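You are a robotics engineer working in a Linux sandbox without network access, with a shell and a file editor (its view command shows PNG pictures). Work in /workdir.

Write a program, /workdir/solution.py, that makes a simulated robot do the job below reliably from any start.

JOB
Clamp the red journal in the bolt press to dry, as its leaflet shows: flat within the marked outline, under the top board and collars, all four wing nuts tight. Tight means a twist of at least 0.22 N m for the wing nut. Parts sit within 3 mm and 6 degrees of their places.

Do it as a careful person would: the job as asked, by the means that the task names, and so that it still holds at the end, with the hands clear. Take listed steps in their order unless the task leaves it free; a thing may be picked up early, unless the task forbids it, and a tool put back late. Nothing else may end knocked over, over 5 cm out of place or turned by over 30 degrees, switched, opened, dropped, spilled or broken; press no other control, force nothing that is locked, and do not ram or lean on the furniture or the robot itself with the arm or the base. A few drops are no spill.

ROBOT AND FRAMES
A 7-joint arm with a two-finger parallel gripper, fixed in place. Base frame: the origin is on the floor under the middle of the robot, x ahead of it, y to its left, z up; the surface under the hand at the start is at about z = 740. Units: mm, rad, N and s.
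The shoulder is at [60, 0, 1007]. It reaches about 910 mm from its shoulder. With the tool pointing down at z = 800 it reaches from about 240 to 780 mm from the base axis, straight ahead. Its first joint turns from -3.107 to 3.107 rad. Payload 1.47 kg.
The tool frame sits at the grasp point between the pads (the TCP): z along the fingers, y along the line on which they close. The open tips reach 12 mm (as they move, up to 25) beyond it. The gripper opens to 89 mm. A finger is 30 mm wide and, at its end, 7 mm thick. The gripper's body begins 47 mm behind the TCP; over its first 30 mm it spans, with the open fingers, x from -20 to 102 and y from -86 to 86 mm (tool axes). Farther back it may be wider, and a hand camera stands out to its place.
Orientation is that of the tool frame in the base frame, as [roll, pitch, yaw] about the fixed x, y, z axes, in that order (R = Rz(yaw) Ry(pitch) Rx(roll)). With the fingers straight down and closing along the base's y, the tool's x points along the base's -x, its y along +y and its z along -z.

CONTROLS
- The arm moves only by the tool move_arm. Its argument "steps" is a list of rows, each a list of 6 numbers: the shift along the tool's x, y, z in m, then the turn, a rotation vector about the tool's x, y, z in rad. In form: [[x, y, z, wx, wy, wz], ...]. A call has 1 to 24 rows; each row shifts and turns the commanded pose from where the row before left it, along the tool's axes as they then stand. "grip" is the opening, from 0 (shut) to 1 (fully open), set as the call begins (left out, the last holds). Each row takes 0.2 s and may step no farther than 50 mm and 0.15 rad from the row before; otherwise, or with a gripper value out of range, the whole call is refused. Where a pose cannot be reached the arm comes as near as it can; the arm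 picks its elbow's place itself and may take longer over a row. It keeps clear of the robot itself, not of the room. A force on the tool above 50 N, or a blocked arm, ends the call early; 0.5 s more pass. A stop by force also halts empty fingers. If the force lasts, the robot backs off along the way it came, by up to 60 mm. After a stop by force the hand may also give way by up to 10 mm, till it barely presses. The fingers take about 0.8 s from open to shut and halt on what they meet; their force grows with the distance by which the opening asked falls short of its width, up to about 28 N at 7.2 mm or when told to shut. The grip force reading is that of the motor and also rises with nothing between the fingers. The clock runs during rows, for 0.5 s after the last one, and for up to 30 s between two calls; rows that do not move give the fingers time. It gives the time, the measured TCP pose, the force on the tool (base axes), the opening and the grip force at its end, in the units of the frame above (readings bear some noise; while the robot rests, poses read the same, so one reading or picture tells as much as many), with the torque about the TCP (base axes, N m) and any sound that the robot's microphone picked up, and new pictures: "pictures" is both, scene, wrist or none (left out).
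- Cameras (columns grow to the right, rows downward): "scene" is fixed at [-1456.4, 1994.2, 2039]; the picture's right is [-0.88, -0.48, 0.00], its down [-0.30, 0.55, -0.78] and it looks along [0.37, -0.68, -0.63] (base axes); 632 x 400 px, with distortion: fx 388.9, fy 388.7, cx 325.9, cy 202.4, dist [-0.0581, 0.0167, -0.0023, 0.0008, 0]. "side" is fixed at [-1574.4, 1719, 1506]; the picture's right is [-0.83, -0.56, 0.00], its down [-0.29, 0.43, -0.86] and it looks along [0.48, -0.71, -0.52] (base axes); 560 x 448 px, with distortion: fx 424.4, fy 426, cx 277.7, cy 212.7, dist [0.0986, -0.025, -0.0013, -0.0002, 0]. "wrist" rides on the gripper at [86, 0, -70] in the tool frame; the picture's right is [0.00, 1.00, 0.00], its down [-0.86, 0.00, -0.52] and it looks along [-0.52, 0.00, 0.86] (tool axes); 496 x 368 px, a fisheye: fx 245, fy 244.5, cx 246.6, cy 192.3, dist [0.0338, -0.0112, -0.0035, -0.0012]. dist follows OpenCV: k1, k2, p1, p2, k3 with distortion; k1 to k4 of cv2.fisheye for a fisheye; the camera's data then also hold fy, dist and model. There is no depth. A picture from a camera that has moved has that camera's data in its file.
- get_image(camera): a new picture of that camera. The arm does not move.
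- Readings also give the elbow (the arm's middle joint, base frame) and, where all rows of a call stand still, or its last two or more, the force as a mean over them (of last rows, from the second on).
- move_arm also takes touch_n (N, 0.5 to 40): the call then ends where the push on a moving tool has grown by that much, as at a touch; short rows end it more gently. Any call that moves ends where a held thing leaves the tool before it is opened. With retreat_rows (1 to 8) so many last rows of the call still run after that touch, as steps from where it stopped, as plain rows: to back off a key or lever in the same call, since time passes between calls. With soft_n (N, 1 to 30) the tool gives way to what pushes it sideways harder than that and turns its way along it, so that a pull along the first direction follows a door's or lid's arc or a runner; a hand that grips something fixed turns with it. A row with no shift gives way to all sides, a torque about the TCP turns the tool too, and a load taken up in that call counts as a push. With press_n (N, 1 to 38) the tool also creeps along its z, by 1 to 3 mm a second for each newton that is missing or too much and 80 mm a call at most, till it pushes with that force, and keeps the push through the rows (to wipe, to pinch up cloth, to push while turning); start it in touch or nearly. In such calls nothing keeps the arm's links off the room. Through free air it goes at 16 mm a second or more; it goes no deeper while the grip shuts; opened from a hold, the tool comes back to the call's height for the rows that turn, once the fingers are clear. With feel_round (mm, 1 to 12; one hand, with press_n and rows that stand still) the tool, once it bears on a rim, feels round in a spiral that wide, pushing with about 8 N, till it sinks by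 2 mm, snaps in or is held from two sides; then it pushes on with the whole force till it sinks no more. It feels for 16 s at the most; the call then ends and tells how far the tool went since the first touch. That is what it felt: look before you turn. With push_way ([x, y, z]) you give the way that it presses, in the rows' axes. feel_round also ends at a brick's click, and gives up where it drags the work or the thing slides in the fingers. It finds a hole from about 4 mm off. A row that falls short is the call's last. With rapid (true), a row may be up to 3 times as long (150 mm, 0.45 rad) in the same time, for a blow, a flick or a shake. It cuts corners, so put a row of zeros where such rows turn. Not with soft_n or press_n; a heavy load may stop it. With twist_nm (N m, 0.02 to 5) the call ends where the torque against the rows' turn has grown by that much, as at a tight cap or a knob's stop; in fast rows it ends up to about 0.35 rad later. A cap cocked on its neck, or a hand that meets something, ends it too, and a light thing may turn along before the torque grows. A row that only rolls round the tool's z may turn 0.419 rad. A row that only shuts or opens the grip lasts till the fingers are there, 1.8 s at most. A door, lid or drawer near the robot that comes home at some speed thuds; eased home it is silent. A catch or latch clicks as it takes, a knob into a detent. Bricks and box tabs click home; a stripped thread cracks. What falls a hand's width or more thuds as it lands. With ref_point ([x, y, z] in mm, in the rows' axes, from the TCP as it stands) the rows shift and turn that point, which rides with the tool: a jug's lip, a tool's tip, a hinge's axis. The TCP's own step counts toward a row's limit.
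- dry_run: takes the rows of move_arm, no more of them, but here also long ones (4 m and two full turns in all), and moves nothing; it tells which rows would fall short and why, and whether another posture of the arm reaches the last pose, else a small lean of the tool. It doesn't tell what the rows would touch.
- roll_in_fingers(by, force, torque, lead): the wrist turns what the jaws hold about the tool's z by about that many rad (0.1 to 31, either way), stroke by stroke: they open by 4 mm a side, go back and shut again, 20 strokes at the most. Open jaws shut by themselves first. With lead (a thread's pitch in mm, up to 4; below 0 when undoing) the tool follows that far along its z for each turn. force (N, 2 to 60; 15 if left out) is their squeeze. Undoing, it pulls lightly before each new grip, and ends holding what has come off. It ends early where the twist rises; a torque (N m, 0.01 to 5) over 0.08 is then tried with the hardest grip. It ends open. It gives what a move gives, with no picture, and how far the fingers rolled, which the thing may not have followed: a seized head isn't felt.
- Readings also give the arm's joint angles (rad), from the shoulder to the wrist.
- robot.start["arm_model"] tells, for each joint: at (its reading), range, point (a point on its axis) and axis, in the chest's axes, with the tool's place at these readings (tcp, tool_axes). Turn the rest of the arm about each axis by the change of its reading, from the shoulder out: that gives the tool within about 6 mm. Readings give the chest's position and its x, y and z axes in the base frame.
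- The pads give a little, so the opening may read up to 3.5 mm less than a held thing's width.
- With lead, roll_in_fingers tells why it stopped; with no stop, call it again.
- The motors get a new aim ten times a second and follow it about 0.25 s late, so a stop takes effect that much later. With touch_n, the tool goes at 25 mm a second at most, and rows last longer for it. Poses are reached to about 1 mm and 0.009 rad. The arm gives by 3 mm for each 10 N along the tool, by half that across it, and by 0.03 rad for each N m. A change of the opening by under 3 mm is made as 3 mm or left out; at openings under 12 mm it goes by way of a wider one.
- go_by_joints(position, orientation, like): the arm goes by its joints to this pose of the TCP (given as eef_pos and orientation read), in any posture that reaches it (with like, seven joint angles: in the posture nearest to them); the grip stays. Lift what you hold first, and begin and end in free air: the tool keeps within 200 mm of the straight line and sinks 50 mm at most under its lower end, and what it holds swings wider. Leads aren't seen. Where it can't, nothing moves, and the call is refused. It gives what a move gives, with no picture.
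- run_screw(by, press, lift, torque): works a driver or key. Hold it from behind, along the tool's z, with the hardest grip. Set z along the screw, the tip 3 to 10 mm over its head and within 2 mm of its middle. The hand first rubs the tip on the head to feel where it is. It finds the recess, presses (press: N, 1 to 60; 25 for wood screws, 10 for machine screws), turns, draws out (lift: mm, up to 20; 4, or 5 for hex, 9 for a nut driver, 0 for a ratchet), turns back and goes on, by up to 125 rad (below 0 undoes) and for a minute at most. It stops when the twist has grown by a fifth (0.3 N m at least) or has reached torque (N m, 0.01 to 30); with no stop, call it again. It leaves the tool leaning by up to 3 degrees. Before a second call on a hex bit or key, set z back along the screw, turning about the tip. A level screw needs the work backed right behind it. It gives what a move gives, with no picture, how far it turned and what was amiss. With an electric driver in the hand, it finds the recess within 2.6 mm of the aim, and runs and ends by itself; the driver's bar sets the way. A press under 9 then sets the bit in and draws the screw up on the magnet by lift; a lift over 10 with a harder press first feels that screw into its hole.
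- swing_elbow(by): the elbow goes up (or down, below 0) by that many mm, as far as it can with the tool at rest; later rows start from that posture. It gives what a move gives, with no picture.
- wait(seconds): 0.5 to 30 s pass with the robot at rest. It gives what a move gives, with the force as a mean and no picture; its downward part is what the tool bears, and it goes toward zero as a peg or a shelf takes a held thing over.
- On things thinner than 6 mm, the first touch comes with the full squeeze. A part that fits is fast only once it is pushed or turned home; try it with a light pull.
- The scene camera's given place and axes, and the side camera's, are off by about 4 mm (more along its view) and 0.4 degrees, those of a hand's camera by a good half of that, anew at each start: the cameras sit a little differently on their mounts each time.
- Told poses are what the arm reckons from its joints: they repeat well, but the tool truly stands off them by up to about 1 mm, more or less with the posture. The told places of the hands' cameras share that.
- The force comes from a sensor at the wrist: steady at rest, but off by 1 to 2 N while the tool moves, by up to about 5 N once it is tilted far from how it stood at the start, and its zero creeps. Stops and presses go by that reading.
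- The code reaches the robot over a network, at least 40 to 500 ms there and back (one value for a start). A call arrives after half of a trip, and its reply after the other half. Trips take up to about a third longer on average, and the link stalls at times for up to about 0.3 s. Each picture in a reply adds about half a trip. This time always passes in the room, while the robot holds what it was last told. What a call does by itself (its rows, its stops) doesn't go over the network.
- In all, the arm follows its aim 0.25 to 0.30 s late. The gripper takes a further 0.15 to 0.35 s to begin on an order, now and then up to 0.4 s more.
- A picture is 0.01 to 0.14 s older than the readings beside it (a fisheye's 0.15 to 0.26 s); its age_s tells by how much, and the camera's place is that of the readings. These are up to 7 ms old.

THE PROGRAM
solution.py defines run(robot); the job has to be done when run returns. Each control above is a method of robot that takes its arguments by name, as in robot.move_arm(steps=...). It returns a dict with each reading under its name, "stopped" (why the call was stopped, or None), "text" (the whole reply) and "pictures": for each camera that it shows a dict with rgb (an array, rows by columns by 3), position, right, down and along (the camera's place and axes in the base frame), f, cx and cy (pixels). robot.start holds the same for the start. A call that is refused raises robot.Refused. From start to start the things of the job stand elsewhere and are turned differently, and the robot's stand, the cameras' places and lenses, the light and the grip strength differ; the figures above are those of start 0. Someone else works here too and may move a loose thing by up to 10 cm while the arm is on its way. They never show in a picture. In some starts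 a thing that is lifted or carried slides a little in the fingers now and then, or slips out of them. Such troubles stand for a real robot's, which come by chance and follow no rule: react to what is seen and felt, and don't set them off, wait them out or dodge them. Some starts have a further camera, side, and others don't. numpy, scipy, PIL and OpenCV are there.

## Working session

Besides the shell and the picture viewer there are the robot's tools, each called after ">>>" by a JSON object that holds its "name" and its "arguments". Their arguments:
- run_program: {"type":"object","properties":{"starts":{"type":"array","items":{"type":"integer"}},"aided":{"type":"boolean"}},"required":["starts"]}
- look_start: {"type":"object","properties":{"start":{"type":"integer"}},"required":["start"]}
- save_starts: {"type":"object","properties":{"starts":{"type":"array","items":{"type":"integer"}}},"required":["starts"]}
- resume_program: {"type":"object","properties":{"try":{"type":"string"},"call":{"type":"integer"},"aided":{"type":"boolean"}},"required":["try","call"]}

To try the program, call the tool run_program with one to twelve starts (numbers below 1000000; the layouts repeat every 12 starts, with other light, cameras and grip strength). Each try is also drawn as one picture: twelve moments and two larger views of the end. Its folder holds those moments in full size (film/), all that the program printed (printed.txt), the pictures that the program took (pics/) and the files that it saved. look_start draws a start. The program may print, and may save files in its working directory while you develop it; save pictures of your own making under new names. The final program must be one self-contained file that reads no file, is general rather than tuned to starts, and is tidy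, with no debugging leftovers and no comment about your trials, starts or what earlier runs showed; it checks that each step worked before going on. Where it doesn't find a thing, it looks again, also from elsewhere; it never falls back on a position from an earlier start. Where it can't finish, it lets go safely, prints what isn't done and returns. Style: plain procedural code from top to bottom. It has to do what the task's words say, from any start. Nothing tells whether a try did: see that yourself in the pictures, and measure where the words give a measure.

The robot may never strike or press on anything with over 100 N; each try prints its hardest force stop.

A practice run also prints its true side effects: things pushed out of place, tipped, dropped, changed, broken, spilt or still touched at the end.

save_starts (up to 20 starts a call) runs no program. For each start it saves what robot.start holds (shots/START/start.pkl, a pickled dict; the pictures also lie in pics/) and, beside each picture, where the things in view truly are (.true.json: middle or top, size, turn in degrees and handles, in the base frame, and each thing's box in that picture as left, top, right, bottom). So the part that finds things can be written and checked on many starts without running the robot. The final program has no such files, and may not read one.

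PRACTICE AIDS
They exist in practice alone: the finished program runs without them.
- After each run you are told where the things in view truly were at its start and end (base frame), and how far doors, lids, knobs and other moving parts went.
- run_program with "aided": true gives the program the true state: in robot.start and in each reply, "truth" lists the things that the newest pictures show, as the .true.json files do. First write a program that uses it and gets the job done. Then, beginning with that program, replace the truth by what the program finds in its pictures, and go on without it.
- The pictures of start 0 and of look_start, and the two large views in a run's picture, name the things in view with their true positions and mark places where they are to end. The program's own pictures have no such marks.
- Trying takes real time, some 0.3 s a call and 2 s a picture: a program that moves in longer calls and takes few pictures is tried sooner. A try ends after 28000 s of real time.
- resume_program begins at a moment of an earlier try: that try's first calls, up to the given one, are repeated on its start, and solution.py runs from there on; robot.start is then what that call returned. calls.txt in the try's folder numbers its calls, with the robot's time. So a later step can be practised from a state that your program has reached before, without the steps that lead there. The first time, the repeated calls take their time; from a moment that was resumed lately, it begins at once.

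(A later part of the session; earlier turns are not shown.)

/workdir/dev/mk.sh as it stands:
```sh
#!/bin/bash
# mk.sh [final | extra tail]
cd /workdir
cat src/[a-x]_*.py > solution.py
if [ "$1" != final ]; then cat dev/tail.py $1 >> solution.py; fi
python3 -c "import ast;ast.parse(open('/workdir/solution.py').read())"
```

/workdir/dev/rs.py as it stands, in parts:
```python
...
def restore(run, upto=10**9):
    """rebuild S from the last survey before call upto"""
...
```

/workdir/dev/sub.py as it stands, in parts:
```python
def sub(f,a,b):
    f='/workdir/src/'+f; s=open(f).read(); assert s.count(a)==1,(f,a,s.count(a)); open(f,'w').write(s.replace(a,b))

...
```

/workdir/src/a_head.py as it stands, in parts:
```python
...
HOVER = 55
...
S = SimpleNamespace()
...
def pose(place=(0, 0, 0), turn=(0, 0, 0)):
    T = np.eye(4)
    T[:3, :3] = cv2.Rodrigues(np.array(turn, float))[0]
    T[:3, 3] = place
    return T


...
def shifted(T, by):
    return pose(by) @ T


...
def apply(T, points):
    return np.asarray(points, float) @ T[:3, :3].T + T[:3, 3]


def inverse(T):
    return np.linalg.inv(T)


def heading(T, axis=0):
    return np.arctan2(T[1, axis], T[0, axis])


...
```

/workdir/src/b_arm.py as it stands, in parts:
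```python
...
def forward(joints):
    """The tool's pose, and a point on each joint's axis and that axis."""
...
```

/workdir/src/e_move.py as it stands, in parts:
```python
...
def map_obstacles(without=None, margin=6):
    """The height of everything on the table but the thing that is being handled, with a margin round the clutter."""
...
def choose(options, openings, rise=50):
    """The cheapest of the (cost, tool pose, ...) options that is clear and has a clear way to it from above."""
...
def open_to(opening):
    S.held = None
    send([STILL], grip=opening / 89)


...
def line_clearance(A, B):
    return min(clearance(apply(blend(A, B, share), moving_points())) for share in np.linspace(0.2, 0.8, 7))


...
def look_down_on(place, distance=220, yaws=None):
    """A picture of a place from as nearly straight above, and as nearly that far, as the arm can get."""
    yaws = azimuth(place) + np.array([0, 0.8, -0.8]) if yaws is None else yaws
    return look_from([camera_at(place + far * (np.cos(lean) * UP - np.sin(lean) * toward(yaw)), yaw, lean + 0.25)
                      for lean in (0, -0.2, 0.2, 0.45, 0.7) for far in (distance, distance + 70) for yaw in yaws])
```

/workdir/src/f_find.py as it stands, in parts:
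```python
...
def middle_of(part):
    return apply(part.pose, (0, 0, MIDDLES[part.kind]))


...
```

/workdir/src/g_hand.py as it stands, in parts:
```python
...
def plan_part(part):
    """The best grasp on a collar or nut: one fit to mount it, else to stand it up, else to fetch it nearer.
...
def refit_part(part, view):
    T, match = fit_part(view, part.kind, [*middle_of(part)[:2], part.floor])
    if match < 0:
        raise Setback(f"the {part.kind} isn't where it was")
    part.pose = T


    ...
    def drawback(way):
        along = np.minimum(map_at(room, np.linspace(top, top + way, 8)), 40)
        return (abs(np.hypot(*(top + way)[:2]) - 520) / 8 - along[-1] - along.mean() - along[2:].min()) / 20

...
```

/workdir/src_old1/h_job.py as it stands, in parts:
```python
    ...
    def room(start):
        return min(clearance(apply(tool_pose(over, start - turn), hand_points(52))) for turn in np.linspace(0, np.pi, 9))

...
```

```bash
cd /workdir && cat src/g_hand.py src/x_run.py
```

```text
# ---------------------------------------------------------------- picking up and putting down

def grasp(cost, point, floor, yaw, tilt, width, inset=15):
    """An option to close on a point, with the fingers' lowest corner at the floor's height.

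    The point lies inset from that corner; in a steeply tilted hand it lies as far into the corner as it can.
    """
    height, side = point[2] - floor, 1 if tilt >= 0 else -1
    if abs(tilt) > 0.15:
        inset = height * np.tan(np.pi / 4 - abs(tilt))
    tool = tool_pose(point - height * UP - side * inset * toward(yaw), yaw, tilt)
    return cost, tool @ pose((15 * side, 0, -tip_length(width))), width


def hover_over(thing, plan, refit, hover):
    """Plans a grasp, and places the thing anew from just above it till the plan stays the same."""
    for attempt in range(4):
        map_obstacles(without=thing)
        planned = plan(thing)
        above = raised(planned.tool, hover)
        if attempt and apart(above, S.tool) < 8 and np.linalg.norm(turn_between(above, S.tool)) < 0.15:
            break
        map_obstacles()
        open_to(planned.opening)
        travel(above, planned.joints)
        if attempt < 3:
            refit(thing, look())
    return planned


def hold(kind, grip, opening, joints):
    """Notes what the shut fingers hold, and its pose in the tool's frame."""
    corners = np.vstack(SHAPES[kind])
    S.held = SimpleNamespace(kind=kind, grip=grip, width=S.opening, opening=opening, origin=S.tool, joints=joints,
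                             points=apply(grip, skin(*zip(corners.min(0), corners.max(0)))))


def pick_up(thing, plan, refit, hover):
    """Takes a thing and lifts it; gives the grasp as it was planned."""
    planned = hover_over(thing, plan, refit, hover)
    tool, width = planned.tool, planned.width
    if abs(S.opening - planned.opening) > 3:
        open_to(planned.opening)
    settle_at(raised(tool, 30))
    if feel_to(tool) and S.tool[2, 3] > tool[2, 3] + 2.5:
        raise Setback(f'the fingers met something on their way down to the {thing.kind}')
    if not is_upright(thing.pose):
        # A part on its side is low: feel the floor, then leave room for the tips to swing out as they shut.
        feel_to(raised(tool, -9), step=1.2, force=3)
        swing = tip_length(width + 4) - tip_length(planned.opening)
        tool = raised(tool, S.tool[2, 3] + swing + 0.5 - tool[2, 3])
    settle_at(tool)
    grip = inverse(tool) @ thing.pose
    grip[::2, 3] += (inverse(S.tool) @ tool)[::2, 3]
    if shut(width - 11) < max(width - 7, 2) or S.opening > width + 4 and thing.kind not in MIDDLES:
        raise Setback(f"the fingers didn't close on the {thing.kind}")
    hold(thing.kind, grip, planned.opening, planned.joints)
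    S.loose = [other for other in S.loose if other is not thing]
    map_obstacles()
    if S.opening > width + 4:
        raise Setback(f"the {thing.kind} doesn't sit in the fingers as it should")
    move_to(raised(S.tool, 45), step=12)
    return planned


def let_go():
    open_to(S.held.opening)
    move_to(raised(S.tool, 45), step=20)


def set_down(tool, joints):
    """Lowers the held thing till it rests, however it shifts in the fingers then; lets go, and gives its pose."""
    travel(raised(tool, 50), joints)
    touched = feel_to(raised(tool, 10), step=5)
    S.held.width = 0
    if not (touched or feel_to(raised(tool, -20), step=1.2, force=3)):
        raise Setback(f'nothing bears the {S.held.kind}')
    resting = S.tool @ S.held.grip
    let_go()
    return resting


def resting_on(spot, tool):
    """The tool's pose, shifted so that the held part just rests on a spot."""
    part = tool @ S.held.grip
    x, y, _ = apply(part, (0, 0, MIDDLES[S.held.kind]))
    return shifted(tool, spot - (x, y, apply(part, np.vstack(SHAPES[S.held.kind]))[:, 2].min()))


def free_spots():
    """Places on the table, within easy reach, with room all round; as (room, place)."""
    room = room_on(S.table)
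    return [(min(room[i, j], 110), np.array([MAP_X[i], MAP_Y[j], S.table]))
            for i, j in product(range(0, len(MAP_X), 20), range(0, len(MAP_Y), 20))
            if room[i, j] > 55 and 420 < np.hypot(MAP_X[i], MAP_Y[j]) < 660]


def put_aside():
    """Puts the held part down in a free spot; on its side it will point outward, and from its head it will tip over."""
    kind, part = S.held.kind, S.held.origin @ S.held.grip
    pointing = heading(S.held.origin) if abs(part[2, 2]) > 0.9 else heading(part, 2)
    tools = [S.held.origin]
    if part[2, 2] < -0.9:
        tools = [S.held.origin @ pose(turn=(0, lean, 0)) for lean in (0.7, -0.7)]
    options = []
    for (room, spot), tool, turn in product(free_spots(), tools, np.arange(-3, 3.1, 0.5)):
        tool = resting_on(spot + 3 * UP, level(0, 0, 0, azimuth(spot) + turn - pointing) @ tool)
        tool = raised(tool, max(0, S.table + 2 - apply(tool, box((30, S.opening, 0), tip_length(S.opening)))[:, 2].min()))
        options.append((np.linalg.norm(spot - part[:3, 3]) / 250 - room / 60 + 0.5 * abs(turn), tool))
    resting = set_down(*choose(options, [round(S.opening), S.held.opening]))
    S.loose.append(new_thing(kind, resting, S.table))


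def stand_up():
    """Swings a part that lay on its side upright, and stands it on the top board or the table."""
    kind, axis = S.held.kind, S.held.grip[:3, 2]
    places = [(abs(x) / 50 + abs(turn), apply(S.press, (x, 42 * side, BOARD_TOP)), heading(S.press) - side * 1.57 + turn)
              for side in (1, -1) for x in (0, -30, 30) for turn in (0, -0.35, 0.35)]
    taken = [middle_of(part) for part in S.loose]
    places = [place for place in places if all(np.linalg.norm(place[1] - other) > 60 for other in taken)]
    places += [(4 - room / 60, spot, azimuth(spot) + turn) for room, spot in free_spots() for turn in (-1, 1)]
    upright = np.arctan2(axis[0], -axis[2])
    options = [(cost + 3 * (upright - tilt), resting_on(spot, tool_pose((0, 0, 0), yaw, tilt)), spot[2])
               for (cost, spot, yaw), tilt in product(places, (1.65, 1.52, 1.39, 1.27)) if 0 < upright - tilt < 0.65]
    tool, joints, floor = choose(options, [round(S.opening), S.held.opening])
    resting = set_down(tool, joints)
    S.loose.append(new_thing(kind, level(*resting[:2, 3], floor, heading(resting)), floor))


def part_grasps(part):
    """Grasps that serve to mount a part or to stand it up, and grasps that only serve to fetch it."""
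    T, floor, nut = part.pose, part.floor + 2, part.kind == 'nut'
    span = heading(T)
    if is_upright(T) and nut:
        best = [grasp(0, apply(T, (0, 0, 19)), part.floor + PINCH_HEIGHT, span + flip, 0, 4) for flip in (0, np.pi)]
        holds = [(span, 9, 17), (span + np.pi / 2, 17, 41)]
    elif T[2, 2] < -0.9:
        best, holds = [], [(span, 9, 17), (span + np.pi / 2, 17, 41)]
    elif is_upright(T):
        yaws = azimuth(T[:3, 3]) + np.arange(-7, 8) * np.pi / 8
        best = [grasp(0, apply(T, (0, 0, 9)), floor, yaw, 0, 24) for yaw in yaws]
        holds = [(yaw, 9, 24) for yaw in yaws[4:11]]
    else:
        along, width, inset = (17, 41, 10) if nut else (6, 24, 4)
        best = [grasp(0, apply(T, (0, 0, along)), floor, heading(T, 2), 0, width, inset)]
        holds = [(heading(T, 2), along, width), (span, MIDDLES[part.kind], 22 if nut else 12)]
    leans = [(0, 15), (0, 5), (0, 25), (0.13, 23), (-0.13, 23), (-0.3, 0), (0.3, 0), (0.55, 0), (0.8, 0), (1.0, 0)]
    return best, [grasp(abs(tilt) + 2 * abs(skew) + 0.2 * (inset != 15), apply(T, (0, 0, along)), floor,
                        yaw + flip + skew, tilt, width, inset)
                  for (yaw, along, width), (tilt, inset), flip, skew in product(holds, leans, (0, np.pi), (0, -0.2, 0.2))]


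def plan_part(part):
    """The best grasp on a collar or nut: one fit to mount it, else to stand it up, else to fetch it nearer.

    Where there is no room, the coarse map of the clutter is shrunk, and the rest is left to the sense of touch.
    """
    best, others = part_grasps(part)
    tries = [('mount' if is_upright(part.pose) else 'stand up', best, 6)]
    for purpose, options, margin in tries + [('fetch', others, margin) for margin in (6, 0, -8, -20)]:
        map_obstacles(part, margin)
        for gap, width in product((16, 8), sorted({option[2] for option in options}, reverse=True)):
            opening = max(width + gap, 22)
            try:
                tool, joints, _ = choose([option for option in options if option[2] == width], [width, opening], HOVER)
            except Setback:
                continue
            return SimpleNamespace(tool=tool, joints=joints, width=width, opening=opening, purpose=purpose)
    raise NoGrasp(f'no clear way to grasp the {part.kind}')


def refit_part(part, view):
    T, match = fit_part(view, part.kind, [*middle_of(part)[:2], part.floor])
    if match < 0:
        raise Setback(f"the {part.kind} isn't where it was")
    part.pose = T


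def drag_clear(part):
    """Draws a part toward open room, with the shut fingertips pressed on its top."""
    open_to(0)
    refit_part(part, look_down_on(middle_of(part), 170))
    map_obstacles(part, -8)
    top, room = np.r_[apply(part.pose, (0, 0, 6))[:2], part.floor + 11], room_on(part.floor)

    def drawback(way):
        along = np.minimum(map_at(room, np.linspace(top, top + way, 8)), 40)
        return (abs(np.hypot(*(top + way)[:2]) - 520) / 8 - along[-1] - along.mean() - along[2:].min()) / 20

    ways = sorted((length * toward(yaw) for length in (20, 35, 50) for yaw in np.arange(16) * np.pi / 8), key=drawback)
    # The hand's tilt, and the place across the fingertips that bears on the part.
    leans = [(0, 0), (0, -11), (0, 11), (0.15, 13), (-0.15, -13), (0.3, 15), (-0.3, -15),
             (0.3, -15), (-0.3, 15), (0.6, -15), (0.9, -15)]
    tools = [(abs(tilt) + abs(across) / 30, tool_pose(top, yaw, tilt) @ pose((-across, 0, -tip_length(0))))
             for (tilt, across), yaw in product(leans, np.arange(24) * np.pi / 12)]
    tools = [(cost, tool) for cost, tool in tools if clearance(apply(tool, hand_points(0))) > 0.5]
    tool, joints, way = choose([(cost + drawback(way), tool, way) for (cost, tool), way in product(tools, ways[:10])
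                                if line_clearance(tool, shifted(tool, 1.25 * way)) > 0], [0], HOVER)
    map_obstacles()
    travel(raised(tool, HOVER), joints)
    if not feel_to(raised(tool, -7), step=2, force=3) or S.tool[2, 3] > tool[2, 3] + 17:
        raise Setback(f"the fingers didn't come down on the {part.kind}")
    send(rows_to(shifted(S.tool, way), 3), press_n=4, push_way=(-S.tool[2, :3]).tolist())
    move_to(raised(S.tool, HOVER))
    part.pose = shifted(part.pose, way)
    refit_part(part, look_down_on(middle_of(part), 170))


def times_tried(part):
    return sum(apart(part.pose, earlier) < 15 for earlier in S.tried)


def take_part(kind):
    """Ends with a collar or nut held upright in an upright hand."""
    part = min(loose(kind), key=lambda part: apart(part.pose, S.press) + 200 * times_tried(part) + 6000 * part.doubt)
    S.tried.append(part.pose)
    if times_tried(part) % 3 == 0:
        drag_clear(part)
    for _ in range(6):
        try:
            purpose = pick_up(part, plan_part, refit_part, HOVER).purpose
        except NoGrasp:
            drag_clear(part)
            continue
        if purpose == 'mount':
            return
        if purpose == 'stand up':
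            stand_up()
        else:
            put_aside()
        part = S.loose[-1]
    raise Setback(f"the {kind} won't stand upright")


# ---------------------------------------------------------------- the job

def begin(robot):
    vars(S).clear()
    vars(S).update(robot=robot, held=None, camera_fix=np.eye(4), calibrated=False, surveys=0, tried=[], table=TABLE,
                   press=np.eye(4), journal_in=False, board_on=False, collars=set(), nuts={})
    note(robot.start)
    learn_arm(robot.start)
    S.lens = apply(inverse(S.tool), robot.start['pictures']['wrist']['position'])
    S.heights = np.full((len(MAP_X), len(MAP_Y)), S.table + 115, np.float32)


def free_hand():
    """Puts down whatever is still in the fingers, or lets go of it if it is fast, and lifts the hand clear."""
    if S.held:
        S.held.width = 0
        if shut() > 2 and not feel_to(raised(S.tool, 30), force=6):
            return put_aside() if S.held.kind in MIDDLES else set_down(S.held.origin, S.held.joints)
    S.held = None
    if S.opening > 2 and S.reply['gripper_force'] > 10:
        open_to(min(S.opening + 16, 89))
    move_to(raised(S.tool, 45))


def check_press():
    """Measures the press anew, and makes sure that it still bears all its collars."""
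    free_hand()
    open_to(0)
    measure_press()
    if len(S.collars) < 4:
        raise Setback('a collar is missing')


def work():
    """Does what is left of the job, in the leaflet's order."""
    take_stock()
    if not S.calibrated:
        measure_bench()
    if not S.journal_in:
        lay_journal()
    if not S.board_on:
        square_journal()
        put_board_on()
        take_stock()
    for bolt in range(4):
        if bolt not in S.collars:
            put_collar_on(bolt)
    for bolt in range(4):
        if bolt not in S.nuts or not S.nuts[bolt].started:
            check_press()
            start_nut(bolt)
        run_nut_down(bolt)
    tighten_nuts()
    check_press()
    if len(S.nuts) < 4:
        raise Setback('a nut is missing')


def left_to_do():
    steps = [('laying the journal in the press', S.journal_in), ('putting the top board on', S.board_on),
             ('putting on all collars', len(S.collars) == 4), ('putting on all wing nuts', len(S.nuts) == 4),
             ('tightening the wing nuts', False)]
    return [step for step, done in steps if not done]


def run(robot):
    begin(robot)
    least_left, fruitless = np.inf, 0
    while fruitless < 12:
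        try:
            if S.surveys:
                free_hand()
            work()
            print('The journal is clamped and all four wing nuts are tight.')
            return
        except (Setback, robot.Refused) as setback:
            print(f'Setback: {setback}.')
        left = 10 - S.journal_in - S.board_on - len(S.collars) - len(S.nuts)
        least_left, fruitless = (left, 0) if left < least_left else (least_left, fruitless + 1)
    try:
        free_hand()
    except (Setback, robot.Refused):
        print('The hand could not be moved clear.')
    print('Not done:', '; '.join(left_to_do()) + '.')
```

```bash
cd /workdir && cat src/h_job.py dev/tail.py dev/stress.py
```

```text
# ---------------------------------------------------------------- the journal

def plan_journal(journal):
    edge = apply(journal.pose, (0, 0, JOURNAL[1]))
    options = [grasp(0, edge, edge[2] - 20, heading(journal.pose) + flip, 0, 24) for flip in (0, np.pi)]
    tool, joints, _ = choose(options, [50], 70)
    return SimpleNamespace(tool=tool, joints=joints, width=24, opening=50)


def refit_journal(journal, view):
    T, score = locate(view, EDGE_MARKS, journal.pose, 30, 0.3)
    if score < 0.7:
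        raise Setback("the journal isn't where it was")
    journal.pose = S.rest = T


def lay_journal():
    """Sets the journal's spine on the far line of the outline, and lets its front edge down on a finger."""
    pick_up(loose('journal')[0], plan_journal, refit_journal, 70)
    options = []
    for side, flip, slope in product((0, np.pi), (0, np.pi), (0.66, 0.78, 0.56)):
        near = S.press @ level(0, 0, 0, side)
        spine = near @ pose((0, 2 - JOURNAL[1] / 2, 0), (slope - np.pi / 2, 0, 0))
        tool = spine @ level(0, -JOURNAL[2] / 2, 0, flip) @ inverse(S.held.grip)
        fingertip = apply(tool, (0, -32 * np.sign(tool[2, 1]), tip_length(50)))
        low = shifted(tool, apply(near, (0, JOURNAL[1] / 2 - 6, 3)) - fingertip)
        options.append((4 * abs(slope - 0.66), low, tool, near[:3, 1]))
    low, joints, tool, outward = choose(options, [50], 70)
    travel(raised(tool, 70), joints)
    bolts_offset(look(), range(4))
    if feel_to(raised(tool, 20)) or not feel_to(raised(tool, -12), step=1.5, force=3):
        raise Setback("the journal didn't meet the base where it should")
    open_to(50)
    S.journal_in = True
    feel_to(low, step=3, force=8)
    move_to(shifted(S.tool, 32 * outward), step=3)
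    move_to(raised(S.tool, 60))
    map_obstacles()


def push_journal(spot, normal, proud, beyond):
    """Pushes a side of the journal that stands proud back to its line, or beyond, with the shut fingers' edges."""
    line = apply(S.press, spot + FINGER[0][0] * normal + (14 + tip_length(0)) * UP)
    way = S.press[:3, :3] @ normal
    yaw = np.arctan2(way[1], way[0])
    S.journal_in = False
    map_obstacles()
    S.journal_in = True
    start, joints = choose([(0, tool_pose(line + (proud + 5) * way, yaw + turn)) for turn in (0, np.pi)], [0], 70)
    map_obstacles()
    travel(raised(start, 70), joints)
    move_to(raised(start, 24))
    if not feel_to(start):
        feel_to(shifted(start, -(proud + 5 + beyond) * way), step=1.5, force=6)
        move_to(shifted(S.tool, 4 * way))
    move_to(raised(S.tool, 70))


def square_journal():
    """Nudges the journal till it lies evenly within the outline."""
    open_to(0)
    half_x, half_y = JOURNAL[0] / 2, JOURNAL[1] / 2
    sides = [(np.array([x, side * half_y, 0]), np.array([0, side, 0])) for side in (1, -1) for x in (-42, 42)]
    sides += [(np.array([side * half_x, 0, 0]), np.array([side, 0, 0])) for side in (1, -1)]
    corners, beyond, pushed = box(JOURNAL), np.full(len(sides), 0.3), None
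    for nudge in range(12):
        journal, score = locate(measure_press(), COVER_MARKS, S.press, 50, 0.6)
        if score < 1.3:
            raise Setback("the journal doesn't lie flat on the base")
        off = inverse(shifted(S.press, -S.glint)) @ journal
        if np.abs(apply(off, corners) - corners).max() < 1.1 + 0.06 * nudge:
            return
        proud = [(apply(off, spot) - spot) @ normal for spot, normal in sides]
        if pushed is not None:
            beyond[pushed] += np.clip(0.8 * proud[pushed], -1, 1.5)
        pushed = int(np.argmax(proud))
        spot, normal = sides[pushed]
        if pushed < 4 and proud[pushed ^ 1] > 0.6 * proud[pushed]:
            spot = spot * (0, 1, 0)
        push_journal(spot, normal, proud[pushed] + 15 * abs(off[1, 0]), beyond[pushed])
    raise Setback("the journal won't stay within the outline")


# ---------------------------------------------------------------- board and collars

def slip_over_bolts(tool, depth):
    """Lowers the held thing from over the bolts' tips, where tool has it, by depth; tells whether it went on."""
    settle_at(raised(tool, 7))
    feel_to(raised(S.tool, -7 - depth - 3), step=2)
    # A thing that has slid down in the fingers meets the tips early.
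    early = max(S.tool[2, 3] - tool[2, 3] - 1.5, 0)
    tips = tool[2, 3] + early
    for _ in range(2):
        if tips - S.tool[2, 3] < depth - 2:
            send([STILL] * 3, press_n=8, feel_round=4, push_way=(-S.tool[2, :3]).tolist())
    if tips - S.tool[2, 3] < 0.6 * depth:
        move_to(raised(S.tool, 30), step=10)
        return False
    S.held.grip = shifted(S.held.grip, -early * S.tool[2, :3])
    return True


def plan_board(board):
    middle = apply(board.pose, (0, 0, BOARD[2] + 20))
    options = [grasp(2 * abs(tilt), middle, middle[2] - 16, heading(board.pose) + flip, tilt, 20)
               for flip in (0, np.pi) for tilt in (0, 0.2, 0.4, 0.6, -0.2)]
    tool, joints, _ = choose(options, [20, 44], 90)
    return SimpleNamespace(tool=tool, joints=joints, width=20, opening=44)


def refit_board(board, view):
    rough, score = scan([view], BOARD_MARKS, board.pose, 30, 0.3)
    board.pose, holes = locate(view, HOLE_MARKS, rough, 6, 0.05)
    if score < 2 or holes < 0.2:
        raise Setback("the top board isn't where it was")


def refit_held_board():
    """Measures how the board sits in the fingers now."""
    view, board = look(), S.tool @ S.held.grip
    rough = [scan([view], HOLE_MARKS, raised(board, -sunk), 14, 0.05)[0] for sunk in (0, 4, 8, 12)]
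    board, score = max((refine([view], HOLE_MARKS, guess, (1, 1, 2, 0, 0, 0.01)) for guess in rough),
                       key=lambda fit: fit[1])
    if score < 0.25:
        raise Setback('the top board has shifted too far in the fingers')
    S.held.grip = inverse(S.tool) @ board


def put_board_on():
    pick_up(loose('board')[0], plan_board, refit_board, 90)
    places = [S.press @ level(0, 0, BOLT_LENGTH, flip) for flip in (0, np.pi)]
    tool, joints, place = choose([(0, place @ inverse(S.held.grip), place) for place in places], [20, 44], 30)
    travel(raised(tool, 30), joints)
    for _ in range(2):
        refit_held_board()
        if slip_over_bolts(place @ inverse(S.held.grip), BOLT_LENGTH - JOURNAL[2]):
            S.board_on = True
            let_go()
            return
        move_to(raised(tool, 30), step=10)
    raise Setback("the top board didn't go over the bolts")


def bolt_tip(bolt):
    return apply(S.press, BOLTS[bolt] + BOLT_LENGTH * UP)


def check_bolt(bolt):
    """Makes sure that a bolt bears what it bore; gives how far off its place it looks."""
    view, before = look(), (bolt in S.collars, bolt in S.nuts)
    offset = bolts_offset(view, [bolt])
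    inspect_bolt(view, bolt)
    if before != (bolt in S.collars, bolt in S.nuts):
        raise Setback("the bolt doesn't bear what it bore")
    return offset


def mount(bolt, yaws, openings, depth):
    """Lowers the held part over a bolt by depth; gives the point on the bolt's axis that it was aimed at."""
    def over(place, yaw):
        tool = tool_pose((0, 0, 0), yaw)
        return shifted(tool, place - (tool @ S.held.grip)[:3, 3])

    tool, joints = choose([(0, over(bolt_tip(bolt), yaw)) for yaw in yaws], openings, 40)
    for trust in (0.5, 1, 0):
        travel(raised(tool, 40), joints)
        aim = bolt_tip(bolt) + trust * check_bolt(bolt)
        if slip_over_bolts(over(aim, heading(tool)), depth):
            return aim
    raise Setback(f"the {S.held.kind} didn't go over its bolt")


def put_collar_on(bolt):
    take_part('collar')
    mount(bolt, azimuth(bolt_tip(bolt)) + np.arange(-2, 2.1, 0.5), [24, 40], BOLT_LENGTH - BOARD_TOP)
    S.collars.add(bolt)
    let_go()
    map_obstacles()


# ---------------------------------------------------------------- wing nuts

def roll(angle, step, **options):
    count = int(abs(angle) / step) + 1
    return send([[0, 0, 0, 0, 0, angle / count]] * count, **options)


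def twist():
    """The torque that resists a clockwise turn."""
    return S.reply['torque'][2]


def stroke_start(bolt):
    """The yaw from which the wrist makes half a turn clockwise most easily."""
    return azimuth(bolt_tip(bolt)) + np.pi / 2


def pinch_nut(bolt):
    """Shuts the fingers on the wings of a nut that is on its bolt.

    Gives the angle that a stroke from here may have, and the torque read with the fingers still open.
    """
    nut, start = S.nuts[bolt], stroke_start(bolt)
    angle = 0.6 + (heading(S.press) + nut.yaw - start - 0.6) % np.pi
    place = apply(S.press, BOLTS[bolt] + nut.offset + (nut.height + PINCH_HEIGHT + tip_length(4)) * UP)
    tool = tool_pose(place, start - np.pi + angle)
    open_to(52)
    if apart(tool, S.tool) > 5 or S.tool[2, 3] > tool[2, 3] + 5:
        if S.tool[2, 3] < tool[2, 3] + 30:
            move_to(raised(S.tool, 45))
        travel(raised(tool, 45), choose([(0, tool)], [], 45)[1])
        felt = nut.yaw
        check_bolt(bolt)
        if abs(wrap(nut.yaw - felt, np.pi)) > 0.4:
            raise Setback("the nut's wings don't stand as they stood")
        nut.yaw = felt
        if feel_to(tool, step=5) and S.tool[2, 3] > tool[2, 3] + 3:
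            raise Setback('the fingers met something on their way down to the nut')
    else:
        roll(wrap(heading(S.tool) - start + np.pi / 2) + np.pi / 2 - angle, 0.41)
    settle_at(tool)
    zero = twist()
    if not 2 < shut() < 8:
        raise Setback("the fingers didn't close on the nut's wings")
    return angle, zero


def start_nut(bolt):
    """Sets a nut on its bolt, unless one sits there, and turns it till the thread holds it against a pull."""
    if bolt in S.nuts:
        angle, axis = pinch_nut(bolt)[0], S.tool[:3, 3]
        del S.nuts[bolt]
        hold('nut', pose((0, 0, PINCH_HEIGHT + tip_length(4)), (np.pi, 0, 0)), 22, S.joints)
    else:
        take_part('nut')
        angle, axis = np.pi, mount(bolt, [stroke_start(bolt)], [4], NUT_SINKS)
    roll(angle, 0.145, press_n=5, ref_point=[*apply(inverse(S.tool), axis)[:2], 0])
    seated = S.tool
    if not feel_to(raised(seated, 10), step=1):
        raise Setback("the nut didn't take the thread")
    move_to(seated)
    nut = S.nuts[bolt] = new_nut((seated @ S.held.grip)[2, 3] - S.press[2, 3])
    nut.yaw, nut.started = heading(seated) - heading(S.press), True
    nut.offset = (apply(inverse(S.press), axis) - BOLTS[bolt]) * (1, 1, 0)
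    open_to(52)
    map_obstacles()


def turn_nut(bolt, step):
    """One stroke of about half a turn, or till the nut is tight; gives the angle that it turned."""
    angle, zero = pinch_nut(bolt)
    nut, before = S.nuts[bolt], S.tool
    if nut.tight or roll(angle, step, twist_nm=0.2):
        for _ in range(10):
            if twist() - zero > TWIST:
                break
            send([[0, 0, 0, 0, 0, 0.022], STILL])
    turned = (heading(before) - heading(S.tool) + 1) % (2 * np.pi) - 1
    nut.yaw, nut.height = heading(S.tool) - heading(S.press), nut.height - PITCH * turned / (2 * np.pi)
    nut.tight = twist() - zero > TWIST
    if turned > 2.5:
        axis = apply(inverse(S.press), (before + S.tool)[:3, 3] / 2) - BOLTS[bolt]
        nut.offset += 0.7 * (axis - nut.offset) * (1, 1, 0)
    return turned


def run_nut_down(bolt):
    """Turns a nut down till it is just clear of its collar, so that it can't tilt the board."""
    nut = S.nuts[bolt]
    for _ in range(20):
        if nut.height < COLLAR_TOP + 2 or nut.tight:
            break
        turn_nut(bolt, 0.2)
    if nut.height > COLLAR_TOP + 3:
        raise Setback("the nut doesn't run down its bolt")


def tighten_nuts():
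    """Goes round the nuts crosswise, a stroke for each, till none of them gives any more."""
    firm = 0
    for stroke in range(80):
        turned, nut = turn_nut(stroke % 4, 0.04), S.nuts[stroke % 4]
        firm = firm + 1 if nut.tight and turned < 0.1 else 0
        if firm == 4:
            return
        if nut.height < COLLAR_TOP - 4:
            break
    raise Setback("a nut doesn't come tight")




# ======== development logging (not part of the final program)
import pickle as _pk, traceback as _tb, time as _time, sys as _sys
np.set_printoptions(precision=2, suppress=True, linewidth=200)
_log = None
_n = [0]
def LOG(*a):
    global _log
    if _log is None: _log = open('log.txt', 'w')
    print(*a, file=_log, flush=True)
def _fmt(x):
    if isinstance(x, np.ndarray) and x.shape == (4, 4): return f'<{x[0,3]:.1f} {x[1,3]:.1f} {x[2,3]:.1f} y{np.degrees(heading(x)):.1f} z{x[2,2]:.2f}>'
    if isinstance(x, (tuple, list)): return '(' + ', '.join(_fmt(e) for e in x[:8]) + ')'
    if isinstance(x, (float, np.floating)): return f'{x:.2f}'
    if isinstance(x, SimpleNamespace): return f'{x.kind}{_fmt(x.pose)}' if hasattr(x, 'pose') else f'{_fmt(x.tool)} o{x.opening} {getattr(x, "purpose", "")}' if hasattr(x, 'tool') else 'ns'
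    return str(x)[:70] if not callable(x) else x.__name__
class _Robot:
    def __init__(s, r): s.r = r; s.start = r.start; s.Refused = r.Refused
    def __getattr__(s, name):
        def call(**k):
            _n[0] += 1
            try: r = getattr(s.r, name)(**k)
            except s.r.Refused as e: LOG('REFUSED', name, e, np.array(k.get('like', [])), S.joints); raise
            f = _sys._getframe(1); st = []
            while f and f.f_code.co_name not in ('work', 'run') and len(st) < 12:
                if f.f_code.co_name not in ('w', 'send', '<listcomp>', 'run'): st.append(f.f_code.co_name)
                f = f.f_back
            o = {a: b for a, b in k.items() if a not in ('steps', 'position', 'orientation', 'like', 'push_way', 'ref_point', 'pictures')}
            extra = [l for l in r['text'].split('\n') if not any(l.startswith(p) for p in ('time_s', 'eef_pos', 'orientation', 'contact_force', 'torque', 'gripper_', 'joint', 'elbow', 'chest', 'stopped', 'mean force', 'pic', 'wrist'))]
            LOG(f"  #{_n[0]} {r['time_s']} {'<'.join(st[:3])} n{len(k.get('steps', []))} {_fmt([f'{a}={_fmt(b)}' for a, b in o.items()]) if o else ''} {r['eef_pos']} y{np.degrees(r['orientation'][2]):.1f} F{r['contact_force']} Tz{r['torque'][2]} w{r['gripper_width']}/{r['gripper_force']:.0f}", ('q' + str(np.array(r['joint angles']))) if name != 'move_arm' or 'twist_nm' in k else '', (r['stopped'] or '')[:(260 if 'twist_nm' in k else 75)], *extra)
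            return r
        return call
def _trace(name, show_args=False):
    fn = globals()[name]
    def w(*a, **k):
        t = _time.process_time()
        try: r = fn(*a, **k)
        except Setback as e: LOG(f'{name} SETBACK {e}'); raise
        LOG(f'{name}', _fmt([x for x in a if not isinstance(x, (list, SimpleNamespace)) or hasattr(x, 'pose')]) if show_args else '', '->', _fmt(r), f'cpu{_time.process_time() - t:.1f}')
        return r
    w.__name__ = name; globals()[name] = w
for _f in ('calibrate', 'find_parts', 'locate', 'plan_part', 'plan_board', 'plan_journal', 'slip_over_bolts', 'find'): _trace(_f)
for _f in ('fit_part', 'push_journal', 'turn_nut', 'start_nut', 'put_collar_on', 'run_nut_down', 'mount', 'work', 'check_bolt', 'free_hand'): _trace(_f, True)
_fs = fit_solids
def fit_solids(view, colour, solids, guess, turn_step):
    r = _fs(view, colour, solids, guess, turn_step)
    if _sys._getframe(1).f_code.co_name in ('bolts_offset', 'fit_press'): LOG('bolts', _fmt(guess), '->', _fmt(r))
    return r
_rh = refit_held_board
def refit_held_board(*a):
    g = S.held.grip; _rh(*a); d = inverse(g) @ S.held.grip; LOG('held moved', d[:3, 3], np.degrees(turn_between(np.eye(4), d)))
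_look = look
def look():
    v = _look(); f = _sys._getframe(1)
    while f.f_code.co_name in ('look_from', 'look_down_on', '<listcomp>', 'w'): f = f.f_back
    name = f'v{_n[0]:04d}_{f.f_code.co_name}'
    _pk.dump(dict(pictures={'wrist': S.reply['pictures']['wrist']}, eef=S.tool[:3, 3], R=S.tool[:3, :3], r={'gripper_width': S.opening}, truth=S.reply.get('truth'),
                  fix=S.camera_fix, press=S.press, table=S.table, held=S.held, collars=set(S.collars), board_on=S.board_on, nuts=S.nuts), open(name + '.pkl', 'wb'))
    if S.nuts: LOG('nuts', {b: (round(float(n.height), 1), round(float(np.degrees(n.yaw + heading(S.press))) % 180), n.offset[:2].round(1).tolist()) for b, n in S.nuts.items()})
    if S.reply.get('truth'):
        LOG('truth', ' | '.join(f"{t['name'].split()[-1]} {t['centre']} {t['yaw']:.0f} t{t['tilt']}" for t in S.reply['truth'] if 'centre' in t and t['name'] in ('bolt press', 'red journal', 'top board', 'wing nut', 'black collar') and np.hypot(t['centre'][0] - S.tool[0, 3], t['centre'][1] - S.tool[1, 3]) < 110))
    return v
_run = run
def run(robot):
    try: _run(_Robot(robot))
    except Exception: LOG(_tb.format_exc()); print(_tb.format_exc()[-600:])
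    LOG('END', S.reply['time_s'])
_trace('drag_clear', True); _trace('put_aside'); _trace('stand_up')
_rng = np.random.default_rng(); _dropped = set(); _mount = mount
def mount(bolt, *a):
    key = (S.held.kind, bolt)
    if key not in _dropped and key in (('collar', 3), ('nut', 0), ('nut', 1), ('nut', 2), ('nut', 3)):
        _dropped.add(key)
        p = apply(S.press, (_rng.uniform(-120, 120), _rng.uniform(-85, 85), 0)); p[2] = S.table + 190
        travel(*choose([(0, tool_pose(p, azimuth(p) + t)) for t in (0, 1, -1)], [], 0)); LOG('DROP', key, p)
        open_to(45); send([STILL] * 3); raise Setback('TEST drop')
    return _mount(bolt, *a)
_tp = take_part
def take_part(kind):
    if kind not in _dropped:
        _dropped.add(kind); drag_clear(min(loose(kind), key=lambda part: apart(part.pose, S.press)))
    _tp(kind)
def run_nut_down(bolt): pass
def tighten_nuts(): pass
```

```bash
cd /workdir && cat dev/rs.py dev/off.py dev/sum.py dev/lg.sh dev/fails.py dev/jr.py; ls runs; ls dev
```

```text
exec(open('/workdir/dev/off.py').read())
def restore(run, upto=10**9):
    """rebuild S from the last survey before call upto"""
    s=int(run.split('start')[1])%12
    st=pickle.load(open(f'/workdir/shots/{s}/start.pkl','rb')); learn_arm(st); S.joints=np.array(st['joint angles'])
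    S.lens=np.array([86,0,-70.])
    fs=[f for f in sorted(glob.glob(f'/workdir/runs/{run}/v*.pkl')) if int(f.split('/')[-1][1:5])<=upto]
    sv=[f for f in fs if 'survey' in f][-6:]; d=pickle.load(open(fs[-1],'rb'))
    S.camera_fix,S.press,S.table,S.collars,S.board_on,S.nuts=d['fix'],d['press'],d['table'],d['collars'],d['board_on'],d.get('nuts',{})
    S.journal_in=S.board_on; S.held=None; S.opening=0
    views=[load(f) for f in sv]
    S.clutter=map_clutter(views)
    r=[t for t in d['truth'] or [] if t['name']=='book rest'] or tr(s,'book rest'); S.rest=level(*r[0]['centre'][:2],748,np.radians(r[0]['yaw']+90))
    paint(S.clutter, apply(S.rest, box((190, 110, 0))), 0); paint(S.clutter, apply(S.press, box((260, 170, 0))), 0)
    S.loose=[]; S.loose=find_parts(views); map_obstacles(); return views
def showmap(out='/tmp/a.png'):
    im=cv2.applyColorMap(np.uint8(np.clip((S.heights-S.table)*2,0,255)),cv2.COLORMAP_VIRIDIS)[::-1,::-1]
    return np.ascontiguousarray(im)
import pickle,glob,time,sys
for f in sorted(glob.glob('/workdir/src/[a-w]_*.py')): exec(compile(open(f).read(),f,'exec'))
np.set_printoptions(precision=2,suppress=True,linewidth=170)
S.camera_fix=np.eye(4); S.table=740.
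def load(f):
    d=pickle.load(open(f,'rb')); T=np.eye(4); T[:3,:3]=d['R']; T[:3,3]=d['eef']
    v=make_view(d['pictures']['wrist'],T,d['r']['gripper_width']); v.rgb=d['pictures']['wrist']['rgb']; v.d=d; return v
def tr(s,name): return [t for t in pickle.load(open(f'/workdir/runs/007_start{s}/truth.pk','rb')) if t['name']==name]
def err(T,t,period=180): return np.r_[T[:2,3]-t['centre'][:2],wrap(np.degrees(heading(T))-t['yaw'],period)]
def maps(vs,names,out='/workdir/dev/v.png'):
    rows=[]
    for v in vs:
        im=v.rgb[...,::-1].copy(); c,_=cv2.findContours(np.uint8(v.seen),cv2.RETR_LIST,cv2.CHAIN_APPROX_NONE); cv2.drawContours(im,c,-1,(0,255,0),1)
        rows.append(np.hstack([im]+[cv2.cvtColor(np.uint8(255*v.maps[n]),cv2.COLOR_GRAY2BGR) for n in names]))
    cv2.imwrite(out,np.vstack(rows))
import sys,glob,re
for d in sorted(glob.glob(f'/workdir/runs/{sys.argv[1]}_start*'),key=lambda d:int(d.split('start')[1])):
    L=open(d+'/log.txt').read().split('\n'); n=0; out=[]
    for l in L:
        m=re.match(r'  #(\d+)',l)
        if m: n=int(m[1]); 
        if m and 'heard' in l: out.append(f'{n}:[{l.split("heard")[1][:30].strip()}]')
        if l.startswith('work SETBACK'): out.append(f'{n}:{l[13:]}')
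        if 'Traceback' in l: out.append('CRASH')
    print(d.split('/')[-1],n,L[-2],'| refused',sum(l.startswith('REFUSED') for l in L),'|','; '.join(out)[:600])
#!/bin/bash
# lg.sh run from to  (call numbers)
awk -v a=$2 -v b=$3 '/^  #/{n=substr($1,2)+0} n>=a&&n<=b' /workdir/runs/$1/log.txt | grep -v -E '^fit_part|^truth $|look_from|<travel' | sed -E 's/stopped in row ([0-9]+): the force on the tool changed.*/TOUCH\1/; s/<(take_part|pick_up) / /; s/ cpu[0-9.]+//' | cut -c1-${4:-190}
import sys,glob,re,pickle,numpy as np
# for each setback: last part fit and the true parts near the tool
for d in sorted(glob.glob(f'/workdir/runs/{sys.argv[1]}_start*')):
    L=open(d+'/log.txt').read().split('\n'); n=0; fit=plan=last=''
    for l in L:
        if m:=re.match(r'  #(\d+)',l): n=int(m[1]); last=l
        if l.startswith('fit_part'): fit=l
        if l.startswith('plan_part'): plan=l
        if l.startswith('work SETBACK') and re.search(sys.argv[2],l):
            f=[f for f in sorted(glob.glob(d+'/v*.pkl')) if int(f.split('/')[-1][1:5])<=n and re.search('hover|drag|work',f.split('/')[-1])][-1]
            T=pickle.load(open(f,'rb'))['truth']; p=np.array([float(x) for x in re.search(r'<([-\d.]+) ([-\d.]+)',fit).groups()])
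            near=[(t['name'][-4:],*map(int,t['centre']),int(t['yaw']),t['tilt']) for t in T if t['name'] in('wing nut','black collar') and np.hypot(*(t['centre'][:2]-p))<45]
            print(d[-3:],n,l[13:50],'|',fit.split('->')[1].split('cpu')[0],'|',plan.split('->')[-1].split('cpu')[0],re.search(r'w[\d.]+/',last)[0],near)
import sys,glob,re,pickle,numpy as np
for d in sorted(glob.glob(f'/workdir/runs/{sys.argv[1]}_start*')):
    out=[];last=None
    for f in sorted(glob.glob(d+'/v*.pkl')):
        P=pickle.load(open(f,'rb')); T={t['name']:t for t in P['truth'] or []}
        if 'bolt press' in T and 'red journal' in T and T['red journal']['centre'][2]<790:
            p,j=T['bolt press'],T['red journal']; o=(int(j['centre'][0]-p['centre'][0]),int(j['centre'][1]-p['centre'][1]),int((j['yaw']-p['yaw']+90)%180-90))
            if o!=last: out.append(f"{f.split('/v')[-1][:4]}{'B' if P['board_on'] else ''}{o}".replace(' ',''))
            last=o
    L=open(d+'/log.txt').read().split('\n'); k=[i for i,l in enumerate(L) if l.startswith('plan_board')][0]
    pr=[l for l in L[:k] if l.startswith('bolts')][-1].split('-> (<')[1].split(); jo=[l for l in L[:k] if l.startswith('locate')][-1].split('-> (<')[1].split()
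    print(d[-11:],'seen',round(float(jo[0])-float(pr[0]),1),round(float(jo[1])-float(pr[1]),1),'yaw',pr[3],jo[3],'pushes',sum(l.startswith('push_j') for l in L),' '.join(out)[:150])
002_start0
003_start0
004_start5
005_start0
006_start0
007_start0
007_start1
007_start10
007_start11
007_start2
007_start3
007_start4
007_start5
007_start6
007_start7
007_start8
007_start9
008_start2
009_start0
010_start0
011_start0
012_start1
012_start3
013_start3
014_start3
015_start3
016_start0
016_start1
016_start10
016_start11
016_start2
016_start3
016_start4
016_start5
016_start6
016_start7
016_start8
016_start9
017_start0
017_start1
017_start2
017_start5
017_start7
017_start9
018_start10
018_start11
018_start3
018_start4
018_start6
018_start8
019_start11
020_start120
020_start121
020_start122
020_start123
020_start124
020_start125
020_start126
020_start127
020_start128
020_start129
020_start130
020_start131
cam0.py
close.pk
crops.py
f1.py
f2.py
f3.py
fails.py
feel.py
jr.py
kin0.py
lay.py
lg.sh
lib0.py
m0.png
m1.png
mk.sh
mont.py
off.py
pk.py
reg.py
reg2.py
resume.py
rs.py
rz.sh
slips.py
stress.py
sub.py
sum.py
t1.py
t10.py
t11.py
t2.py
t20.py
t21.py
t22.py
t23.py
t24.py
t25.py
t26.py
t27.py
t28.py
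t29.py
t3.py
t30.py
t31.py
t32.py
t33.py
t34.py
t35.py
t36.py
t37.py
t38.py
t39.py
t4.py
t40.py
t5.py
t6.py
t7.py
t8.py
t9.py
tail.py
tips.py
trk.py
v.png
v2.png
vw.py
x0.npy
x1.py
```

```bash
cd /workdir && cat > dev/t41.py <<'EOF'
exec(open('/workdir/dev/rs.py').read())
for run,upto in (('020_start126',1071),('020_start129',1139),('020_start128',827),('020_start131',992),('020_start120',419)):
    t=time.process_time(); restore(run,upto)
    S.tool=forward(S.arm.home)[0]; S.joints=S.arm.home.copy(); S.held=None; S.opening=0
    print(run,upto,'restore %.1f'%(time.process_time()-t),'press',S.press[:3,3],np.degrees(heading(S.press)))
    for p in S.loose:
        t=time.process_time()
        try:
            r=plan_part(p); o=f'{r.purpose} w{r.width} o{r.opening} tiltz {r.tool[2,2]:.2f} q{r.joints}'
        except Setback as e: o=str(e)
        print('  ',p.kind,p.pose[:3,3],'z%.2f'%p.pose[2,2],'doubt %.2f'%p.doubt,o,'cpu %.1f'%(time.process_time()-t))
EOF
python dev/t41.py
```

```text
020_start126 1071 restore 1.8 press [570.01  29.28 772.64] 88.76039026905973
   nut [664.32  77.8  747.04] z0.00 doubt 0.00 no clear way to grasp the nut cpu 0.1
020_start129 1139 restore 2.1 press [544.73 -87.19 773.44] 11.002747249493748
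   nut [644.28  39.41 747.87] z0.00 doubt 0.00 no clear way to grasp the nut cpu 0.1
020_start128 827 restore 2.0 press [465.01   6.76 773.34] 55.657936438302336
   nut [371.55  11.06 739.34] z1.00 doubt 0.00 no clear way to grasp the nut cpu 0.1
   nut [443.47 -15.03 841.34] z1.00 doubt 0.00 mount w4 o22 tiltz -1.00 q[-0.04 -0.25  0.    2.4   0.    1.   -1.06] cpu 0.0
020_start131 992 restore 2.2 press [ 540.52 -171.68  773.64] -90.18528187559403
   nut [ 619.62 -253.53  748.04] z0.00 doubt 0.00 no clear way to grasp the nut cpu 0.1
020_start120 419 restore 4.2 press [550.8  -83.93 773.44] 12.017322735636437
   collar [514.54 -89.38 841.44] z1.00 doubt 0.00 mount w24 o40 tiltz -1.00 q[-0.19  0.03 -0.01  2.14  0.    0.98  0.78] cpu 0.3
   nut [590.95 189.57 747.84] z0.00 doubt 0.00 stand up w41 o57 tiltz -1.00 q[ 0.29  0.51  0.01  1.79 -0.01  0.84  1.21] cpu 0.1
   nut [707.8  106.07 753.21] z-0.52 doubt 0.00 stand up w41 o57 tiltz -1.00 q[ 0.18  0.78  0.01  1.34 -0.01  1.03 -1.78] cpu 0.1
   nut [543.49 177.07 747.87] z0.00 doubt 0.00 stand up w41 o57 tiltz -1.00 q[ 0.2   0.76  0.25  1.39  2.93 -1.01  0.08] cpu 0.1
   nut [702.2  218.64 747.87] z0.00 doubt 0.00 fetch w41 o57 tiltz -1.00 q[ 0.36  0.86 -0.01  1.19  0.01  1.09  1.19] cpu 0.2
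```

```bash
cd /workdir && cat dev/t31.py; time python dev/t31.py 2>&1 | tail -15
```

```text
exec(open('/workdir/dev/off.py').read())
import copy
rng=np.random.default_rng(0)
for d in sorted(glob.glob('/workdir/runs/01[78]_start*')):
    fs=sorted(glob.glob(d+'/v*.pkl')); E=[];E0=[];bad=[];SV=[]
    for k,f in enumerate(fs):
        if 'measure_press' not in f: continue
        v=load(f); P=v.d
        T={t['name']:t for t in P['truth']}
        if not P['board_on'] or 'bolt press' not in T: continue
        S.camera_fix,S.press,S.table,S.board_on,S.collars,S.nuts=P['fix'],P['press'],P['table'],True,P['collars'],P['nuts']
        t=T['bolt press']
        if False:
            p,sc=scan([load(x) for x in fs[k-6:k]],CLOSED_MARKS,level(560,-40,S.table+34),460); SV.append(np.r_[err(p,t),sc].round(1).tolist())
        yaw=np.radians(t['yaw']); yaw+=np.pi*(abs(wrap(yaw-heading(S.press)))>1.57)
        S.press=level(*(t['centre'][:2]+rng.uniform(-10,10,2)),S.press[2,3],yaw+rng.uniform(-.1,.1))
        E0.append(err(scan([v],CLOSED_MARKS,S.press,20,.2)[0],t))
        try: fit_press(v)
        except Setback: bad.append(f[-24:-18])
        E.append(err(S.press,t))
        on=lambda n,z:{b for b in range(4) for o in P['truth'] if o['name']==n and o['centre'][2]>z and np.hypot(*(apply(S.press,BOLTS[b])[:2]-o['centre'][:2]))<6}
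        if not (on('wing nut',830)<=set(S.nuts) and len(S.nuts)<=max(len(on('wing nut',830)),len(P['nuts'])) and on('black collar',815)<=S.collars): bad.append((f[-24:-18],S.collars,set(S.nuts)))
    print(d[-11:],len(E),'scan',np.abs(E0).max(0),'fit',np.abs(E).max(0),bad,SV)
/017_start0 8 scan [4.67 3.74 2.28] fit [2.11 0.77 0.21] [] []
/017_start1 9 scan [4.81 4.24 2.17] fit [1.69 1.97 0.46] [] []
/017_start2 17 scan [2.11 3.7  2.49] fit [1.28 1.63 0.64] [] []
/017_start5 38 scan [3.87 5.49 3.07] fit [0.65 1.91 0.55] [] []
/017_start7 8 scan [3.21 3.22 1.6 ] fit [1.19 1.67 0.53] [] []
/017_start9 6 scan [3.88 4.64 1.8 ] fit [0.87 0.78 0.4 ] [] []
018_start10 12 scan [2.88 3.93 1.64] fit [1.98 1.28 0.66] [] []
018_start11 28 scan [5.01 4.17 1.91] fit [0.94 1.84 0.25] [] []
/018_start3 6 scan [3.34 3.46 1.25] fit [0.77 2.2  1.13] [] []
/018_start4 8 scan [2.67 4.26 2.03] fit [0.67 2.   0.46] [] []
/018_start6 7 scan [5.44 3.28 3.06] fit [1.9  2.68 0.79] [] []
/018_start8 7 scan [4.52 5.11 1.22] fit [2.35 0.5  0.69] [] []
real	0m59.552s
user	1m0.048s
sys	0m0.441s
```

```bash
cd /workdir && cat > /tmp/e.py <<'EOF'
exec(open('/workdir/dev/sub.py').read())
sub('g_hand.py','''def drag_clear(part):
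    """Draws a part toward open room, with the shut fingertips pressed on its top."""
    open_to(0)
    refit_part(part, look_down_on(middle_of(part), 170))
    map_obstacles(part, -8)
''','''def plan_drag(part):
    """The pose in which the shut fingertips bear on a part, the posture over it, and a way toward open room."""
    map_obstacles(part, -8)
''')
sub('g_hand.py','''    tool, joints, way = choose([(cost + drawback(way), tool, way) for (cost, tool), way in product(tools, ways[:10])
                                if line_clearance(tool, shifted(tool, 1.25 * way)) > 0], [0], HOVER)
    map_obstacles()
''','''    return choose([(cost + drawback(way), tool, way) for (cost, tool), way in product(tools, ways[:10])
                   if line_clearance(tool, shifted(tool, 1.25 * way)) > 0], [0], HOVER)


def drag_clear(part):
    """Draws a part toward open room, with the shut fingertips pressed on its top."""
    open_to(0)
    refit_part(part, look_down_on(middle_of(part), 170))
    tool, joints, way = plan_drag(part)
    map_obstacles()
''')
EOF
cat dev/sub.py; python /tmp/e.py && cat > dev/t41.py <<'EOF'
exec(open('/workdir/dev/rs.py').read())
for run,upto in (('020_start126',1071),('020_start129',1139),('020_start128',827),('020_start131',992)):
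    t=time.process_time(); restore(run,upto)
    S.tool=forward(S.arm.home)[0]; S.joints=S.arm.home.copy(); S.held=None; S.opening=0
    print(run,upto,'restore %.1f'%(time.process_time()-t),'press',S.press[:3,3],np.degrees(heading(S.press)))
    for p in S.loose:
        t=time.process_time()
        try:
            r=plan_part(p); o=f'{r.purpose} w{r.width} o{r.opening} tiltz {r.tool[2,2]:.2f} q{r.joints}'
        except Setback as e:
            try: tool,q,way=plan_drag(p); o=f'drag {tool[:3,3]} y{np.degrees(heading(tool)):.0f} z{tool[2,2]:.2f} way {way} q{q}'
            except Setback as e: o=str(e)
        print('  ',p.kind,p.pose[:3,3],'inpress',apply(inverse(S.press),middle_of(p)),'z%.2f'%p.pose[2,2],'doubt %.2f'%p.doubt,o,'cpu %.1f'%(time.process_time()-t))
EOF
python dev/t41.py
```

```text
def sub(f,a,b):
    f='/workdir/src/'+f; s=open(f).read(); assert s.count(a)==1,(f,a,s.count(a)); open(f,'w').write(s.replace(a,b))

def between(f,a,b,new):
    f='/workdir/src/'+f; s=open(f).read(); i=s.index(a); j=s.index(b,i) if b else len(s); open(f,'w').write(s[:i]+new+s[j:])
020_start126 1071 restore 1.9 press [570.01  29.28 772.64] 88.76039026905973
   nut [664.32  77.8  747.04] inpress [ 49.46 -83.3  -25.59] z0.00 doubt 0.00 drag [674.93  77.27 772.38] y-0 z-0.99 way [ 46.19 -19.13   0.  ] q[ 0.12  0.78 -0.    1.29  0.02  1.22  0.11] cpu 0.2
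020_start129 1139 restore 2.0 press [544.73 -87.19 773.44] 11.002747249493748
   nut [644.28  39.41 747.87] inpress [118.41  95.9  -25.56] z0.00 doubt 0.00 drag [657.67  41.79 773.18] y30 z-0.99 way [50.  0.  0.] q[ 0.1   0.69 -0.01  1.45 -0.06  1.14 -0.4 ] cpu 0.2
020_start128 827 restore 1.9 press [465.01   6.76 773.34] 55.657936438302336
   nut [371.55  11.06 739.34] inpress [-49.17  79.6  -24.  ] z1.00 doubt 0.00 drag [359.83  22.78 773.08] y135 z-0.99 way [-35.36  35.36   0.  ] q[ 0.12 -0.38  0.01  2.9  -0.22  0.55 -2.04] cpu 2.2
   nut [443.47 -15.03 841.34] inpress [-30.14   5.5   78.  ] z1.00 doubt 0.00 mount w4 o22 tiltz -1.00 q[-0.04 -0.25  0.    2.4   0.    1.   -1.06] cpu 0.0
020_start131 992 restore 2.1 press [ 540.52 -171.68  773.64] -90.18528187559403
   nut [ 619.62 -253.53  748.04] inpress [ 88.    87.04 -25.59] z0.00 doubt 0.00 drag [ 640.8  -257.39  773.38] y-0 z-0.99 way [46.19 19.13  0.  ] q[-0.39  0.84 -0.01  1.19 -0.05  1.25 -0.38] cpu 0.3
```

```bash
cd /workdir && dev/mk.sh dev/stress.py
```

```text
(no output)
```

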